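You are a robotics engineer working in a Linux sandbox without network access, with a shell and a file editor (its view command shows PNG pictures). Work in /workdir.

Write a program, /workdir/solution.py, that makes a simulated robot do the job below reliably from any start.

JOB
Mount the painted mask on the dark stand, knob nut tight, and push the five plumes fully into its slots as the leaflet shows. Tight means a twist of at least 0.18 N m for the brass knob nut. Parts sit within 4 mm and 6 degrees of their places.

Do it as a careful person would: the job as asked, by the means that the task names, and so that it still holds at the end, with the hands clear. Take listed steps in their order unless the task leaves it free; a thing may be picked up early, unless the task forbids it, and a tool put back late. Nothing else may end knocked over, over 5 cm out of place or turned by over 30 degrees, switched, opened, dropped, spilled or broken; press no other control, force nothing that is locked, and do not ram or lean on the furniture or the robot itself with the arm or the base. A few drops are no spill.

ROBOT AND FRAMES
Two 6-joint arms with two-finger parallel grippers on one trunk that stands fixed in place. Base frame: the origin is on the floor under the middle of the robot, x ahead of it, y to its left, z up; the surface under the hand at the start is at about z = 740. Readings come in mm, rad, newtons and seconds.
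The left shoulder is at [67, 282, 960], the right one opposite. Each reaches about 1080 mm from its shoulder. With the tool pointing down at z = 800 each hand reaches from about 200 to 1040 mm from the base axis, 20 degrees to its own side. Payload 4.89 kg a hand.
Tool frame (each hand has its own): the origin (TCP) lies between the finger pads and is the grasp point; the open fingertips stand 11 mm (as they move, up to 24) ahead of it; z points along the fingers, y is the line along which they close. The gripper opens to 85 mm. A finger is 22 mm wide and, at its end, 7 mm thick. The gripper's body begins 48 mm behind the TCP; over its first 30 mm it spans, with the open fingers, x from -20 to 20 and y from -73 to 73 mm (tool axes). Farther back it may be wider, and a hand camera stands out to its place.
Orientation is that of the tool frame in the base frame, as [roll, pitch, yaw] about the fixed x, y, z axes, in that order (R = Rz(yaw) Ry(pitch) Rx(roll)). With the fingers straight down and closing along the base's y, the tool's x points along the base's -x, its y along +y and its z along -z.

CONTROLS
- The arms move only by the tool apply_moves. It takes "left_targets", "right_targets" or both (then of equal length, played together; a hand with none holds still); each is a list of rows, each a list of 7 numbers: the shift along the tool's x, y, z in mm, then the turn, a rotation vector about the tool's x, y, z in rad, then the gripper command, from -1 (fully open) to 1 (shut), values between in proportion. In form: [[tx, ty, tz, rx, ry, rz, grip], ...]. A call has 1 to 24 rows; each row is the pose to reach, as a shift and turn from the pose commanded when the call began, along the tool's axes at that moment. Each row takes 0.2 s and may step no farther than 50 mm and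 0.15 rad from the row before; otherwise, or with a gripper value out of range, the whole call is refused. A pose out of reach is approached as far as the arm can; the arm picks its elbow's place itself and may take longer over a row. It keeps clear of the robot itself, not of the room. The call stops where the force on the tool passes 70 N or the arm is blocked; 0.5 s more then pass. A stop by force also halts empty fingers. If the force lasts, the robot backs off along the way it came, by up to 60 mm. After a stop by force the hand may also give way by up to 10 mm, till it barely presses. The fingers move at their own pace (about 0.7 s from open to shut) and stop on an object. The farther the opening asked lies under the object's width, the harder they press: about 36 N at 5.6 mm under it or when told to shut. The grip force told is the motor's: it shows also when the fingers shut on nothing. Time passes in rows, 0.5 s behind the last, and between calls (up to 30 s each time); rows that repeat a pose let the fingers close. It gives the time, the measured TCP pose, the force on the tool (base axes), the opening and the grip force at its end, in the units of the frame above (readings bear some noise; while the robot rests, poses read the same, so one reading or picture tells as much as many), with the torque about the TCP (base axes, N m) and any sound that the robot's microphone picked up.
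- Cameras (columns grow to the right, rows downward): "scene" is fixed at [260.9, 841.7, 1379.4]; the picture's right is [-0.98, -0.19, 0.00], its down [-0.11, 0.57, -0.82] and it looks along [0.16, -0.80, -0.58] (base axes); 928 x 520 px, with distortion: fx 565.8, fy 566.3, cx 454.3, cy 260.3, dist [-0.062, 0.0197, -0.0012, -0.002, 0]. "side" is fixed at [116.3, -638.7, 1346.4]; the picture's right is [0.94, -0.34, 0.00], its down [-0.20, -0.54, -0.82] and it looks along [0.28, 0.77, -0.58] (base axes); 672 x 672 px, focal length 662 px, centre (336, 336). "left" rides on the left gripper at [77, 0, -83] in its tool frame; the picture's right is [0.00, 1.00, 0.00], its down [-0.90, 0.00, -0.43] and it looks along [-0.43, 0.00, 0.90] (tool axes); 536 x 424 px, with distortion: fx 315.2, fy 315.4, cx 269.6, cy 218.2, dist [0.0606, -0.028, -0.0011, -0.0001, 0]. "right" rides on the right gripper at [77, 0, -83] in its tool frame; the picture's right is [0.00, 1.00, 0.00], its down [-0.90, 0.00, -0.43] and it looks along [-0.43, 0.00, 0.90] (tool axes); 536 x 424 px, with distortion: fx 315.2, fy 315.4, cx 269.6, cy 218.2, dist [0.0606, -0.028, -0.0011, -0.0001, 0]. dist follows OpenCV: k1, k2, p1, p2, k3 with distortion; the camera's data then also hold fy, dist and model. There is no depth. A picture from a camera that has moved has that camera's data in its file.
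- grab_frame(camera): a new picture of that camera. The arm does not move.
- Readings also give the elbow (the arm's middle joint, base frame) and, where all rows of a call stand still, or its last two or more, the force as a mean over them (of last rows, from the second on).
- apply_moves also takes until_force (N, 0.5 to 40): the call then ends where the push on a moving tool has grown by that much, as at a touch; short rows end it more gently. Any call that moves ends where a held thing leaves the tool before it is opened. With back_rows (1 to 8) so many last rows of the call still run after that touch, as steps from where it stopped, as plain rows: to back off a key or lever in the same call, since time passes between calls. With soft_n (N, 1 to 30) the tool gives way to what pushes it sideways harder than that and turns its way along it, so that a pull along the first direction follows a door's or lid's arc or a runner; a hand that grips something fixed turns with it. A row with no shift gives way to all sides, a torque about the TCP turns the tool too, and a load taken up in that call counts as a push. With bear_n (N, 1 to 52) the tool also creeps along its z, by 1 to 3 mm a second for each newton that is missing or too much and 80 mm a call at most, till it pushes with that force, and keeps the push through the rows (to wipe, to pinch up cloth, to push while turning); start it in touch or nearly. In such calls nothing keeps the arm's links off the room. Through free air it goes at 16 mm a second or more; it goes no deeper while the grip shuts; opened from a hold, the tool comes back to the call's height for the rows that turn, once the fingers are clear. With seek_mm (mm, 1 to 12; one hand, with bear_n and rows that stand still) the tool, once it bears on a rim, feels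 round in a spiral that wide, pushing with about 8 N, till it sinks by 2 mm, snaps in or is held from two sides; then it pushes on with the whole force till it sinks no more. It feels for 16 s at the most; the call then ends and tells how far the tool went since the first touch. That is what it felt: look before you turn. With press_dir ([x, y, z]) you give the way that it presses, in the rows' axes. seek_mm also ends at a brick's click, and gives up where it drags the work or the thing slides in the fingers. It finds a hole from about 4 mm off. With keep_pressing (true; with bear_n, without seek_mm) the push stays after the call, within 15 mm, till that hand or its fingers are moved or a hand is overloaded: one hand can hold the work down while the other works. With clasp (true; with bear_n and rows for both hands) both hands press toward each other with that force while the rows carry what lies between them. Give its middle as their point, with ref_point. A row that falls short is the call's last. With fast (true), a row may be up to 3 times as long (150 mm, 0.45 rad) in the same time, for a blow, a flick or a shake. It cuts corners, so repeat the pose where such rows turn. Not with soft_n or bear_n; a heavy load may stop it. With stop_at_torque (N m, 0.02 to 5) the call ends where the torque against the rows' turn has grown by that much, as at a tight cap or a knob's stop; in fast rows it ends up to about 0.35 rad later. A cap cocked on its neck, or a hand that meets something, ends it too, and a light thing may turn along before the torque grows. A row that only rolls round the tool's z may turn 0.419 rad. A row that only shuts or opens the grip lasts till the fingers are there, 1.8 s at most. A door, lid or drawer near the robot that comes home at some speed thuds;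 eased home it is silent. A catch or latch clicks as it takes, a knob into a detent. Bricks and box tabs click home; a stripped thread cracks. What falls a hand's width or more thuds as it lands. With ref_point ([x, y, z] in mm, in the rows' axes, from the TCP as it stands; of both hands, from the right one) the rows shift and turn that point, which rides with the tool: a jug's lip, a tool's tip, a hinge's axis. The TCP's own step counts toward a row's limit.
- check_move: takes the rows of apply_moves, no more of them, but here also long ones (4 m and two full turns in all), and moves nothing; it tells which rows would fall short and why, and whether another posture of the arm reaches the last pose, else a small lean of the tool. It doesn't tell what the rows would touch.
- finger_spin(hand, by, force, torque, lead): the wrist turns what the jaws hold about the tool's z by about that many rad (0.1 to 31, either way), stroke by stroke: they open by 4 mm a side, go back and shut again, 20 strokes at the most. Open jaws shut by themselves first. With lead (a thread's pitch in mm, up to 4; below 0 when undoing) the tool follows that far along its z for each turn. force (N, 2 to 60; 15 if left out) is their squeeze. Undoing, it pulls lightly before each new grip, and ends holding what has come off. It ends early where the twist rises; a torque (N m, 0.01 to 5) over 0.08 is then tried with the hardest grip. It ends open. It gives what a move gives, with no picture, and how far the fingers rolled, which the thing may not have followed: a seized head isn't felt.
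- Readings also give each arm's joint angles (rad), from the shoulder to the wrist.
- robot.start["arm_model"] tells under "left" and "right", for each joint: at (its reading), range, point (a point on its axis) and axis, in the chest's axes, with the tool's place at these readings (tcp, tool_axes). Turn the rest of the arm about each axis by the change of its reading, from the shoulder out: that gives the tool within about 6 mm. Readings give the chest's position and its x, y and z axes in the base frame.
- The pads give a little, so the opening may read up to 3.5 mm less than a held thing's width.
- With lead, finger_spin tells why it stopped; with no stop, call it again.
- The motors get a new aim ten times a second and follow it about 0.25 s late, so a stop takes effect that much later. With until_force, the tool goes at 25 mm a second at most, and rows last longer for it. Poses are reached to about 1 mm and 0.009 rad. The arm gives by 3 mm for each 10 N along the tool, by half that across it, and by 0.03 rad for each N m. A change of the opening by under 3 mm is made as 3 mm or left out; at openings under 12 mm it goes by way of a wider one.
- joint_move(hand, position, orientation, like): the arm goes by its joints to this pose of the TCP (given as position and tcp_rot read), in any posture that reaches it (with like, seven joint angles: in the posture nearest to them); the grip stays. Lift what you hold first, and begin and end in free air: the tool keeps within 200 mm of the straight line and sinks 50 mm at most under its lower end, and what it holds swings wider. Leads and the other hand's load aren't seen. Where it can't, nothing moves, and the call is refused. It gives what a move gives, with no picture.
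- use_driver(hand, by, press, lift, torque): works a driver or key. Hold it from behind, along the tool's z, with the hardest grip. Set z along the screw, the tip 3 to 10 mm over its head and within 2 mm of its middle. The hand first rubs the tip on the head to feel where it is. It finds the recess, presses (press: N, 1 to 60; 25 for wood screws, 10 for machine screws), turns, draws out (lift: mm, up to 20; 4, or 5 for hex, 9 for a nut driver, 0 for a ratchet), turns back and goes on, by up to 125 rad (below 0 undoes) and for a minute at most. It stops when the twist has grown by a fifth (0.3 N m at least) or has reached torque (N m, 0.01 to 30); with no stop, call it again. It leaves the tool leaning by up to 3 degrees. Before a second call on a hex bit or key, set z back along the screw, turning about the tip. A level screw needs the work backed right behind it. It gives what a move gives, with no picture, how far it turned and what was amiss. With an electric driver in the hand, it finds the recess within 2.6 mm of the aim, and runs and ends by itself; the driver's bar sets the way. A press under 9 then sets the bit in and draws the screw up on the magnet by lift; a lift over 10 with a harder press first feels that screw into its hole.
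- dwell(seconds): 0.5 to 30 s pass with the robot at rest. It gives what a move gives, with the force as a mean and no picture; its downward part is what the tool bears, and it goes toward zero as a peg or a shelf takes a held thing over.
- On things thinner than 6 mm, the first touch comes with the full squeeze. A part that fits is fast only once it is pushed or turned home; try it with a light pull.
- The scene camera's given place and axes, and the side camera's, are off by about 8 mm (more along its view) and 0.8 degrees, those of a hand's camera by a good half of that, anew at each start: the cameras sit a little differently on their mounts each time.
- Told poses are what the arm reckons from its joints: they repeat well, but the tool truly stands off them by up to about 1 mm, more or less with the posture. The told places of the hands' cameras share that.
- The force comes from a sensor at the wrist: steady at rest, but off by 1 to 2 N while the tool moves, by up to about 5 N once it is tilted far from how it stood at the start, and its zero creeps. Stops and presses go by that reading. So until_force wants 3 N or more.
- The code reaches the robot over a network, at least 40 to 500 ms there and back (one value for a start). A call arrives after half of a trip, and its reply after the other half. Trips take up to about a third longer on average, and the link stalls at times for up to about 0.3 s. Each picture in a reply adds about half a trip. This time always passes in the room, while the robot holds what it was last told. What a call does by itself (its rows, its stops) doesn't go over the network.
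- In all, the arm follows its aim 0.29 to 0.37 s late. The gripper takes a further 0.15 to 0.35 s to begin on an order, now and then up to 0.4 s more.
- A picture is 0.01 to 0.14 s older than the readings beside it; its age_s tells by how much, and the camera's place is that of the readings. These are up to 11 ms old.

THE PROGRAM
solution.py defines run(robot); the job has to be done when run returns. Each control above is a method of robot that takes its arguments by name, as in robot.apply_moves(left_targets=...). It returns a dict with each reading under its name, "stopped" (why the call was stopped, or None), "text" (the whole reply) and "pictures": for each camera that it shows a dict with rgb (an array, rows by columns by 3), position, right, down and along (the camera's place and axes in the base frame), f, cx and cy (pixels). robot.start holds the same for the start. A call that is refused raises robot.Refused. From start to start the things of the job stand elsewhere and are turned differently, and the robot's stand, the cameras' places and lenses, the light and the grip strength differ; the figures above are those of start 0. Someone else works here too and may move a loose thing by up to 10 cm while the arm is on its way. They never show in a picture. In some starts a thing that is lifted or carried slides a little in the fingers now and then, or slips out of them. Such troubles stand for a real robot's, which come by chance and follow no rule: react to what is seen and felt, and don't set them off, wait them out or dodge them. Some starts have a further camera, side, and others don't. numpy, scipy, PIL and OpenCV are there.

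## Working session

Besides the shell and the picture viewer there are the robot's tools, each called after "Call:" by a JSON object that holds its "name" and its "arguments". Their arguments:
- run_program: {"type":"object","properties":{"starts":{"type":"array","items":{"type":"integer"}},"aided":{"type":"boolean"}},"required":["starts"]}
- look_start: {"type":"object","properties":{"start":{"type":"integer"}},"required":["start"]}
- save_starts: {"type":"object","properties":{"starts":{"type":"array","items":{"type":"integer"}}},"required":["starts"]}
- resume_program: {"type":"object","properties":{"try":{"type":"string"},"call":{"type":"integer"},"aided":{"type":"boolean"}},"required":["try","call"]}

Start 0 reads:
time: 0.0
left_position: [612.8, 312.5, 1103.0]
left_tcp_rot: [-3.14, 0.0, 3.142]
left_wrist_force: [0.0, 0.0, 0.0]
left_wrist_torque: [0.0, 0.0, 0.0]
left_width: 85.3
left_gripper_force: 0.1
left_joint angles: [-0.049, 0.133, 0.0, 1.529, 1.663, 1.569, -0.047]
left_elbow: [117.1, 416.1, 1381.0]
right_position: [528.2, -188.2, 1021.5]
right_tcp_rot: [3.142, 0.0, -3.142]
right_wrist_force: [0.0, 0.0, 0.0]
right_wrist_torque: [0.0, 0.0, 0.0]
right_width: 85.3
right_gripper_force: 0.0
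right_joint angles: [0.201, 0.075, 0.0, 1.808, 1.883, 1.571, 0.201]
right_elbow: [90.0, -407.0, 1384.2]
chest position: [0.0, -0.0, 959.9]
chest axes: [[1.0, 0.0, 0.0], [0.0, 1.0, 0.0], [0.0, 0.0, 1.0]]
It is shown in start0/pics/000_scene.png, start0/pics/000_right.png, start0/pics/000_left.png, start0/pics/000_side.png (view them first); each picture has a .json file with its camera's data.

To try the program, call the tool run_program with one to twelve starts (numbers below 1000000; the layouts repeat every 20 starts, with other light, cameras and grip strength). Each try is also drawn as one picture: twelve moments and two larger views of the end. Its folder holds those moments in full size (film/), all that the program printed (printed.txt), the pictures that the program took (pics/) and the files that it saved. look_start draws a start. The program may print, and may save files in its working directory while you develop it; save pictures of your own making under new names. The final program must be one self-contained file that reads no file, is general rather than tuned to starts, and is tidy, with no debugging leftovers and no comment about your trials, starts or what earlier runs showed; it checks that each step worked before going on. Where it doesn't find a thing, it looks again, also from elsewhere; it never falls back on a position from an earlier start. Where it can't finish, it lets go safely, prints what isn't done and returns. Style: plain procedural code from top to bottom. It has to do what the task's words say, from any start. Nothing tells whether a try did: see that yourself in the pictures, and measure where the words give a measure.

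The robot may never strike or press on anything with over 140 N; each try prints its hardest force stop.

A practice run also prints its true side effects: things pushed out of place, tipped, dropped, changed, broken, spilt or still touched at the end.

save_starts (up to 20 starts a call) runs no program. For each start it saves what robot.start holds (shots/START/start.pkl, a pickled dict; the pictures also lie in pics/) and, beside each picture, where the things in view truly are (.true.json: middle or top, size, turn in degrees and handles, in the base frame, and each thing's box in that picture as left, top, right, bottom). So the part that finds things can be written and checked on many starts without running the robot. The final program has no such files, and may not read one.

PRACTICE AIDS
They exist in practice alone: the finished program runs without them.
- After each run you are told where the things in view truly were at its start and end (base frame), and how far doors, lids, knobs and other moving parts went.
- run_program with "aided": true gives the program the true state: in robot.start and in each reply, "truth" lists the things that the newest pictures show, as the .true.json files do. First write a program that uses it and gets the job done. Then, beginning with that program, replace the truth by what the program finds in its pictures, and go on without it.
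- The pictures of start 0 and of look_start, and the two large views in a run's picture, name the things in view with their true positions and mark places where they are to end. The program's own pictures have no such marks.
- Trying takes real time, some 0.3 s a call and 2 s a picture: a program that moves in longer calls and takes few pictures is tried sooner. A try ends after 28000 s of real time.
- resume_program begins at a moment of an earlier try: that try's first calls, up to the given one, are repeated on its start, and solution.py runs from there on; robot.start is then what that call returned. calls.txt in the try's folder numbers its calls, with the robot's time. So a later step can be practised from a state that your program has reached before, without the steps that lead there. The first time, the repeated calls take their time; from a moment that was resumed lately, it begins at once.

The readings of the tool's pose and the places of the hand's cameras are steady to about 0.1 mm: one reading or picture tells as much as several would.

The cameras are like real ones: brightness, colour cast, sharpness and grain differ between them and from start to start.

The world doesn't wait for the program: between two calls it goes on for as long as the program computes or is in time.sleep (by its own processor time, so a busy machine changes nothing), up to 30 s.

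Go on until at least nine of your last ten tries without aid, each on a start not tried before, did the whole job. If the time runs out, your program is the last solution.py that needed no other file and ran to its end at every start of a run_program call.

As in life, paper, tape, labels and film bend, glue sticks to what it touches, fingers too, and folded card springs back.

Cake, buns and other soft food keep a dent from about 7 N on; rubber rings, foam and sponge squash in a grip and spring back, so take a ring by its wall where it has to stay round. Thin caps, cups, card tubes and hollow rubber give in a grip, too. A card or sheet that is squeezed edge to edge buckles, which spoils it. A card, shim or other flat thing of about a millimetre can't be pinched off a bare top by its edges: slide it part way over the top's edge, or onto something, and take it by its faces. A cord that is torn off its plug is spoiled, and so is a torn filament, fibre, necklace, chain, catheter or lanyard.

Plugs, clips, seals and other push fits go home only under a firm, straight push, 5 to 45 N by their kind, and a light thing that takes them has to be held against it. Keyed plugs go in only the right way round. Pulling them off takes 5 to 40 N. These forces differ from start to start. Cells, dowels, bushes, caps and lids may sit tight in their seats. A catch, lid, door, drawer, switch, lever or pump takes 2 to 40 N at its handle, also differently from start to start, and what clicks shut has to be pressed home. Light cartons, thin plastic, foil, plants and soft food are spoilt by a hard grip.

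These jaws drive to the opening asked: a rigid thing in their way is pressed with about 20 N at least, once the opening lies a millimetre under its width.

```bash
cd /workdir && ls -laR . | head -50 && cat start0/pics/*.json && nproc && python3 -V
```

```text
.:
total 16
drwxr-xr-x  4 agent agent 4096 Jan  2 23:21 .
drwxr-xr-x 22 root  root  4096 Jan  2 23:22 ..
drwxr-xr-x  2 agent agent 4096 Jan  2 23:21 pics
drwxr-xr-x  3 agent agent 4096 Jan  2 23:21 start0

./pics:
total 8
drwxr-xr-x 2 agent agent 4096 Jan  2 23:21 .
drwxr-xr-x 4 agent agent 4096 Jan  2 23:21 ..

./start0:
total 12
drwxr-xr-x 3 agent agent 4096 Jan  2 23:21 .
drwxr-xr-x 4 agent agent 4096 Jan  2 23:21 ..
drwxr-xr-x 2 agent agent 4096 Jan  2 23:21 pics

./start0/pics:
total 1736
drwxr-xr-x 2 agent agent   4096 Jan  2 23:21 .
drwxr-xr-x 3 agent agent   4096 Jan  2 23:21 ..
-rw-r--r-- 1 agent agent    273 Jan  1  1970 000_left.json
-rw-r--r-- 1 agent agent 270201 Jan  1  1970 000_left.png
-rw-r--r-- 1 agent agent    274 Jan  1  1970 000_right.json
-rw-r--r-- 1 agent agent 228274 Jan  1  1970 000_right.png
-rw-r--r-- 1 agent agent    275 Jan  1  1970 000_scene.json
-rw-r--r-- 1 agent agent 673912 Jan  1  1970 000_scene.png
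-rw-r--r-- 1 agent agent    196 Jan  1  1970 000_side.json
-rw-r--r-- 1 agent agent 577231 Jan  1  1970 000_side.png
{"position": [535.8, 313.7, 1186.2], "right": [-0.0011, 1.0, -0.001], "down": [0.9024, 0.0014, 0.4309], "along": [0.4309, -0.0004, -0.9024], "f": 315.2, "cx": 269.6, "cy": 218.2, "fy": 315.4, "dist": [0.0606, -0.028, -0.0011, -0.0001, 0], "model": "radial", "age_s": 0.036}{"position": [451.0, -189.3, 1104.1], "right": [-0.0001, 1.0, 0.0006], "down": [0.9027, -0.0001, 0.4304], "along": [0.4304, 0.0006, -0.9027], "f": 315.2, "cx": 269.6, "cy": 218.2, "fy": 315.4, "dist": [0.0606, -0.028, -0.0011, -0.0001, 0], "model": "radial", "age_s": 0.056}{"position": [260.9, 841.7, 1379.4], "right": [-0.9812, -0.1927, 0.0], "down": [-0.1113, 0.5664, -0.8166], "along": [0.1574, -0.8013, -0.5773], "f": 565.8, "cx": 454.3, "cy": 260.3, "fy": 566.3, "dist": [-0.062, 0.0197, -0.0012, -0.002, 0], "model": "radial", "age_s": 0.046}{"position": [116.3, -638.7, 1346.4], "right": [0.9386, -0.345, 0.0], "down": [-0.1988, -0.5409, -0.8172], "along": [0.2819, 0.7671, -0.5763], "f": 661.9, "cx": 336.0, "cy": 336.0, "age_s": 0.032}2
Python 3.13.15
```

View /workdir/start0/pics/000_scene.png

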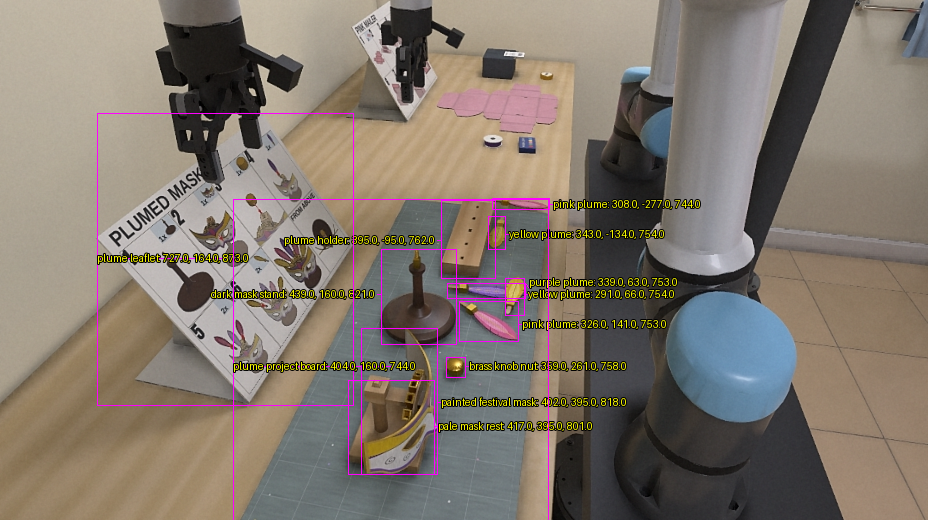

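View /workdir/start0/pics/000_right.png

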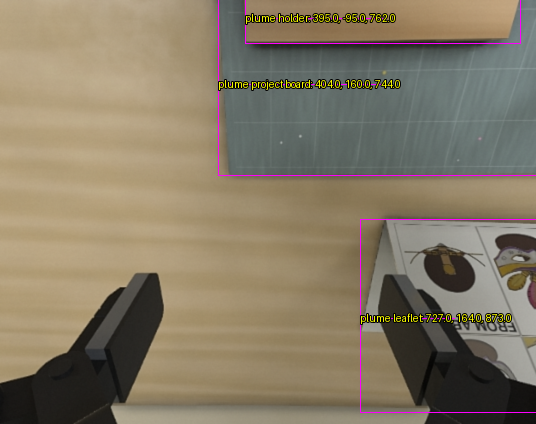

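View /workdir/start0/pics/000_left.png

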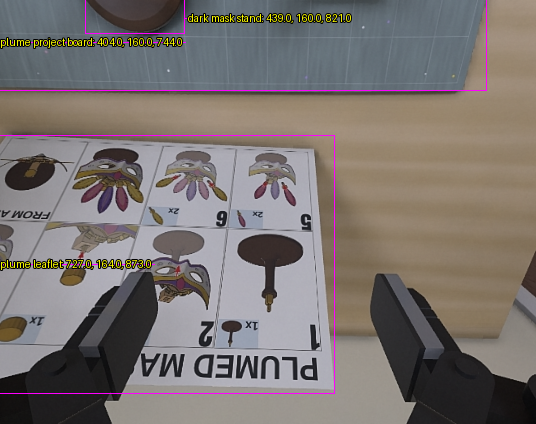

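View /workdir/start0/pics/000_side.png

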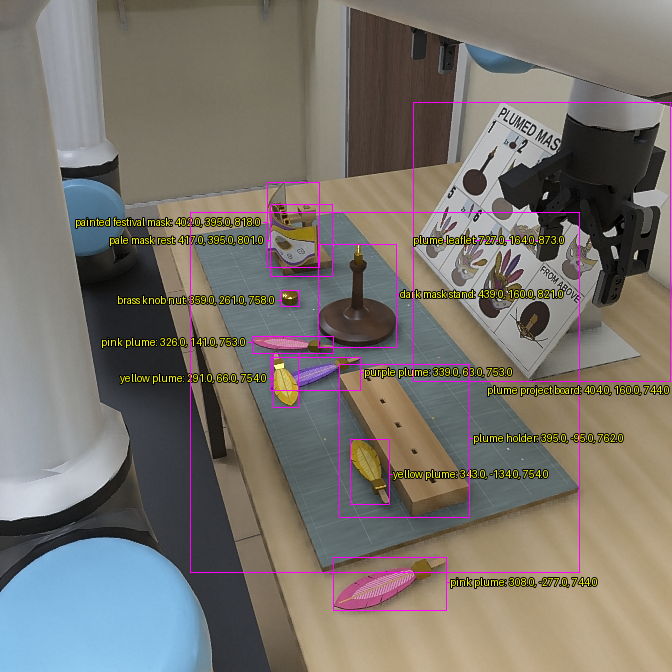

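Call:
{"name": "save_starts", "arguments": {"starts": [0,1,2,3,4,5,6,7,8,9,10,11,12,13,14,15,16,17,18,19]}}

```text
shots/0: start.pkl, pics/000_scene.true.json, pics/000_right.true.json, pics/000_left.true.json, pics/000_side.true.json
shots/1: start.pkl, pics/000_scene.true.json, pics/000_right.true.json, pics/000_left.true.json, pics/000_side.true.json
shots/2: start.pkl, pics/000_scene.true.json, pics/000_right.true.json, pics/000_left.true.json, pics/000_side.true.json
shots/3: start.pkl, pics/000_scene.true.json, pics/000_right.true.json, pics/000_left.true.json, pics/000_side.true.json
shots/4: start.pkl, pics/000_scene.true.json, pics/000_right.true.json, pics/000_left.true.json, pics/000_side.true.json
shots/5: start.pkl, pics/000_scene.true.json, pics/000_right.true.json, pics/000_left.true.json, pics/000_side.true.json
shots/6: start.pkl, pics/000_scene.true.json, pics/000_right.true.json, pics/000_left.true.json, pics/000_side.true.json
shots/7: start.pkl, pics/000_scene.true.json, pics/000_right.true.json, pics/000_left.true.json, pics/000_side.true.json
shots/8: start.pkl, pics/000_scene.true.json, pics/000_right.true.json, pics/000_left.true.json, pics/000_side.true.json
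shots/9: start.pkl, pics/000_scene.true.json, pics/000_right.true.json, pics/000_left.true.json, pics/000_side.true.json
shots/10: start.pkl, pics/000_scene.true.json, pics/000_right.true.json, pics/000_left.true.json, pics/000_side.true.json
shots/11: start.pkl, pics/000_scene.true.json, pics/000_right.true.json, pics/000_left.true.json, pics/000_side.true.json
shots/12: start.pkl, pics/000_scene.true.json, pics/000_right.true.json, pics/000_left.true.json, pics/000_side.true.json
shots/13: start.pkl, pics/000_scene.true.json, pics/000_right.true.json, pics/000_left.true.json, pics/000_side.true.json
shots/14: start.pkl, pics/000_scene.true.json, pics/000_right.true.json, pics/000_left.true.json, pics/000_side.true.json
shots/15: start.pkl, pics/000_scene.true.json, pics/000_right.true.json, pics/000_left.true.json, pics/000_side.true.json
shots/16: start.pkl, pics/000_scene.true.json, pics/000_right.true.json, pics/000_left.true.json, pics/000_side.true.json
shots/17: start.pkl, pics/000_scene.true.json, pics/000_right.true.json, pics/000_left.true.json, pics/000_side.true.json
shots/18: start.pkl, pics/000_scene.true.json, pics/000_right.true.json, pics/000_left.true.json, pics/000_side.true.json
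shots/19: start.pkl, pics/000_scene.true.json, pics/000_right.true.json, pics/000_left.true.json, pics/000_side.true.json
```

```bash
cd /workdir && ls -R shots/0 shots/1 && cat shots/0/pics/000_scene.true.json && python3 -c "
import pickle,numpy as np
d=pickle.load(open('shots/0/start.pkl','rb'))
for k,v in d.items():
    if k=='pictures':
        for c,p in v.items(): print(c,{a:(b if a!='rgb' else b.shape) for a,b in p.items()})
    else: print(k,v)
"; pip list 2>/dev/null; free -g
```

```text
shots/0:
pics
start.pkl

shots/0/pics:
000_left.json
000_left.png
000_left.true.json
000_right.json
000_right.png
000_right.true.json
000_scene.json
000_scene.png
000_scene.true.json
000_side.json
000_side.png
000_side.true.json

shots/1:
pics
start.pkl

shots/1/pics:
000_left.json
000_left.png
000_left.true.json
000_right.json
000_right.png
000_right.true.json
000_scene.json
000_scene.png
000_scene.true.json
000_side.json
000_side.png
000_side.true.json
{"time_s": 0.0, "things": [{"name": "dark mask stand", "centre": [439.0, 160.0, 821.0], "size": [124.0, 124.0, 144.0], "yaw": -90.0, "tilt": 0, "foot_top_z": [749.0, 893.0], "box": [381, 249, 456, 344]}, {"name": "painted festival mask", "centre": [402.0, 395.0, 818.0], "size": [190.0, 90.0, 94.0], "yaw": -90.0, "tilt": 1, "foot_top_z": [769.0, 866.0], "box": [361, 328, 437, 474]}, {"name": "yellow plume", "centre": [291.0, 66.0, 754.0], "size": [33.0, 12.0, 114.0], "yaw": -4.0, "tilt": 93, "foot_top_z": [744.0, 764.0], "box": [505, 278, 524, 315]}, {"name": "pink plume", "centre": [308.0, -277.0, 744.0], "size": [33.0, 12.0, 128.0], "yaw": 93.0, "tilt": 93, "foot_top_z": [735.0, 754.0], "box": [492, 198, 549, 209]}, {"name": "purple plume", "centre": [339.0, 63.0, 753.0], "size": [33.0, 12.0, 140.0], "yaw": -84.0, "tilt": 93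, "foot_top_z": [744.0, 763.0], "box": [447, 283, 525, 298]}, {"name": "pink plume", "centre": [326.0, 141.0, 753.0], "size": [33.0, 12.0, 128.0], "yaw": -123.0, "tilt": 93, "foot_top_z": [744.0, 763.0], "box": [459, 301, 518, 341]}, {"name": "yellow plume", "centre": [343.0, -134.0, 754.0], "size": [33.0, 12.0, 114.0], "yaw": -3.0, "tilt": 94, "foot_top_z": [744.0, 763.0], "box": [488, 216, 505, 249]}, {"name": "brass knob nut", "centre": [359.0, 261.0, 758.0], "size": [28.0, 28.0, 19.0], "yaw": -2.0, "tilt": 0, "foot_top_z": [749.0, 768.0], "box": [446, 357, 465, 377]}, {"name": "plume holder", "centre": [395.0, -95.0, 762.0], "size": [236.0, 70.0, 26.0], "yaw": -90.0, "tilt": 0, "foot_top_z": [749.0, 775.0], "box": [441, 200, 495, 278]}, {"name": "plume leaflet", "centre": [727.0, 164.0, 873.0], "size": [420.0, 193.0, 265.0], "yaw": -92.0, "tilt": 0, "foot_top_z": [740.0, 1005.0], "box": [97, 113, 353, 405]}, {"name": "pale mask rest", "centre": [417.0, 395.0, 801.0], "size": [100.0, 92.0, 105.0], "yaw": -90.0, "tilt": 0, "foot_top_z": [749.0, 854.0], "box": [348, 380, 434, 474]}, {"name": "plume project board", "centre": [404.0, 160.0, 744.0], "size": [800.0, 320.0, 9.0], "yaw": -90.0, "tilt": 0, "foot_top_z": [740.0, 749.0], "box": [233, 199, 548, 537]}]}stopped None
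text time: 0.0
left_position: [612.8, 312.5, 1103.0]
left_tcp_rot: [-3.14, 0.0, 3.142]
left_wrist_force: [0.0, 0.0, 0.0]
left_wrist_torque: [0.0, 0.0, 0.0]
left_width: 85.3
left_gripper_force: 0.1
left_joint angles: [-0.049, 0.133, 0.0, 1.529, 1.663, 1.569, -0.047]
left_elbow: [117.1, 416.1, 1381.0]
right_position: [528.2, -188.2, 1021.5]
right_tcp_rot: [3.142, 0.0, -3.142]
right_wrist_force: [0.0, 0.0, 0.0]
right_wrist_torque: [0.0, 0.0, 0.0]
right_width: 85.3
right_gripper_force: 0.0
right_joint angles: [0.201, 0.075, 0.0, 1.808, 1.883, 1.571, 0.201]
right_elbow: [90.0, -407.0, 1384.2]
chest position: [0.0, -0.0, 959.9]
chest axes: [[1.0, 0.0, 0.0], [0.0, 1.0, 0.0], [0.0, 0.0, 1.0]]
time 0.0
left_position [612.8, 312.5, 1103.0]
left_tcp_rot [-3.14, 0.0, 3.142]
left_wrist_force [0.0, 0.0, 0.0]
left_wrist_torque [0.0, 0.0, 0.0]
left_width 85.3
left_gripper_force 0.1
left_joint angles [-0.049, 0.133, 0.0, 1.529, 1.663, 1.569, -0.047]
left_elbow [117.1, 416.1, 1381.0]
right_position [528.2, -188.2, 1021.5]
right_tcp_rot [3.142, 0.0, -3.142]
right_wrist_force [0.0, 0.0, 0.0]
right_wrist_torque [0.0, 0.0, 0.0]
right_width 85.3
right_gripper_force 0.0
right_joint angles [0.201, 0.075, 0.0, 1.808, 1.883, 1.571, 0.201]
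right_elbow [90.0, -407.0, 1384.2]
chest position [0.0, -0.0, 959.9]
chest axes [[1.0, 0.0, 0.0], [0.0, 1.0, 0.0], [0.0, 0.0, 1.0]]
scene {'position': array([ 260.9,  841.7, 1379.4]), 'right': array([-0.9812, -0.1927,  0.    ]), 'down': array([-0.1113,  0.5664, -0.8166]), 'along': array([ 0.1574, -0.8013, -0.5773]), 'f': 565.8, 'cx': 454.3, 'cy': 260.3, 'fy': 566.3, 'dist': array([-0.062 ,  0.0197, -0.0012, -0.002 ,  0.    ]), 'model': 'radial', 'age_s': 0.046, 'rgb': (520, 928, 3)}
right {'position': array([ 451. , -189.3, 1104.1]), 'right': array([-1.e-04,  1.e+00,  6.e-04]), 'down': array([ 9.027e-01, -1.000e-04,  4.304e-01]), 'along': array([ 4.304e-01,  6.000e-04, -9.027e-01]), 'f': 315.2, 'cx': 269.6, 'cy': 218.2, 'fy': 315.4, 'dist': array([ 0.0606, -0.028 , -0.0011, -0.0001,  0.    ]), 'model': 'radial', 'age_s': 0.056, 'rgb': (424, 536, 3)}
left {'position': array([ 535.8,  313.7, 1186.2]), 'right': array([-0.0011,  1.    , -0.001 ]), 'down': array([0.9024, 0.0014, 0.4309]), 'along': array([ 4.309e-01, -4.000e-04, -9.024e-01]), 'f': 315.2, 'cx': 269.6, 'cy': 218.2, 'fy': 315.4, 'dist': array([ 0.0606, -0.028 , -0.0011, -0.0001,  0.    ]), 'model': 'radial', 'age_s': 0.036, 'rgb': (424, 536, 3)}
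side {'position': array([ 116.3, -638.7, 1346.4]), 'right': array([ 0.9386, -0.345 ,  0.    ]), 'down': array([-0.1988, -0.5409, -0.8172]), 'along': array([ 0.2819,  0.7671, -0.5763]), 'f': 661.9, 'cx': 336.0, 'cy': 336.0, 'age_s': 0.032, 'rgb': (672, 672, 3)}
arm_model {'left': {'at': [-0.04835, 0.13334, 0.0, 1.52961, 1.6633, 1.56975, -0.048], 'range': [[-2.96706, 2.96706], [-1.65806, 1.95477], [0.0, 0.0], [0.03491, 2.86234], [-1.15192, 4.76475], [-2.96706, 2.96706], [-3.05433, 3.05433]], 'point': [[60.0, 420.0, 0.0], [66.7, 282.2, 0.0], [66.7, 282.2, 0.0], [116.8, 415.7, 421.2], [506.7, 434.6, 385.1], [512.8, 307.8, 385.1], [612.8, 312.5, 285.2]], 'axis': [[0.0, 0.0, -1.0], [-0.0483, 0.9988, 0.0], [0.0, 0.0, 0.0], [-0.0483, 0.9988, 0.0], [0.0483, -0.9988, 0.0], [0.9988, 0.0483, 0.0004], [-0.0004, 0.001, 1.0]], 'slides': [False, False, False, False, False, False, False], 'tcp': [612.8, 312.4, 143.1], 'tool_axes': [[-1.0, -0.0004, -0.0004], [-0.0004, 1.0, -0.001], [0.0004, -0.001, -1.0]]}, 'right': {'at': [0.20019, 0.07435, 0.0, 1.80834, 1.88251, 1.5708, 0.20019], 'range': [[-2.96706, 2.96706], [-1.65806, 1.95477], [0.0, 0.0], [0.03491, 2.86234], [-1.15192, 4.76475], [-2.96706, 2.96706], [-3.05433, 3.05433]], 'point': [[60.0, -420.0, 0.0], [32.6, -284.8, 0.0], [32.6, -284.8, 0.0], [89.5, -406.9, 423.8], [455.2, -332.6, 303.6], [429.9, -208.2, 303.6], [527.9, -188.3, 203.6]], 'axis': [[0.0, 0.0, 1.0], [-0.1989, 0.98, 0.0], [0.0, 0.0, 0.0], [-0.1989, 0.98, 0.0], [0.1989, -0.98, 0.0], [-0.98, -0.1989, -0.0001], [0.0001, 0.0001, -1.0]], 'slides': [False, False, False, False, False, False, False], 'tcp': [527.9, -188.3, 61.6], 'tool_axes': [[-1.0, 0.0, -0.0001], [0.0, 1.0, 0.0001], [0.0001, 0.0001, -1.0]]}}
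               total        used        free      shared  buff/cache   available
Mem:               3           0           3           0           0           3
Swap:              0           0           0
```

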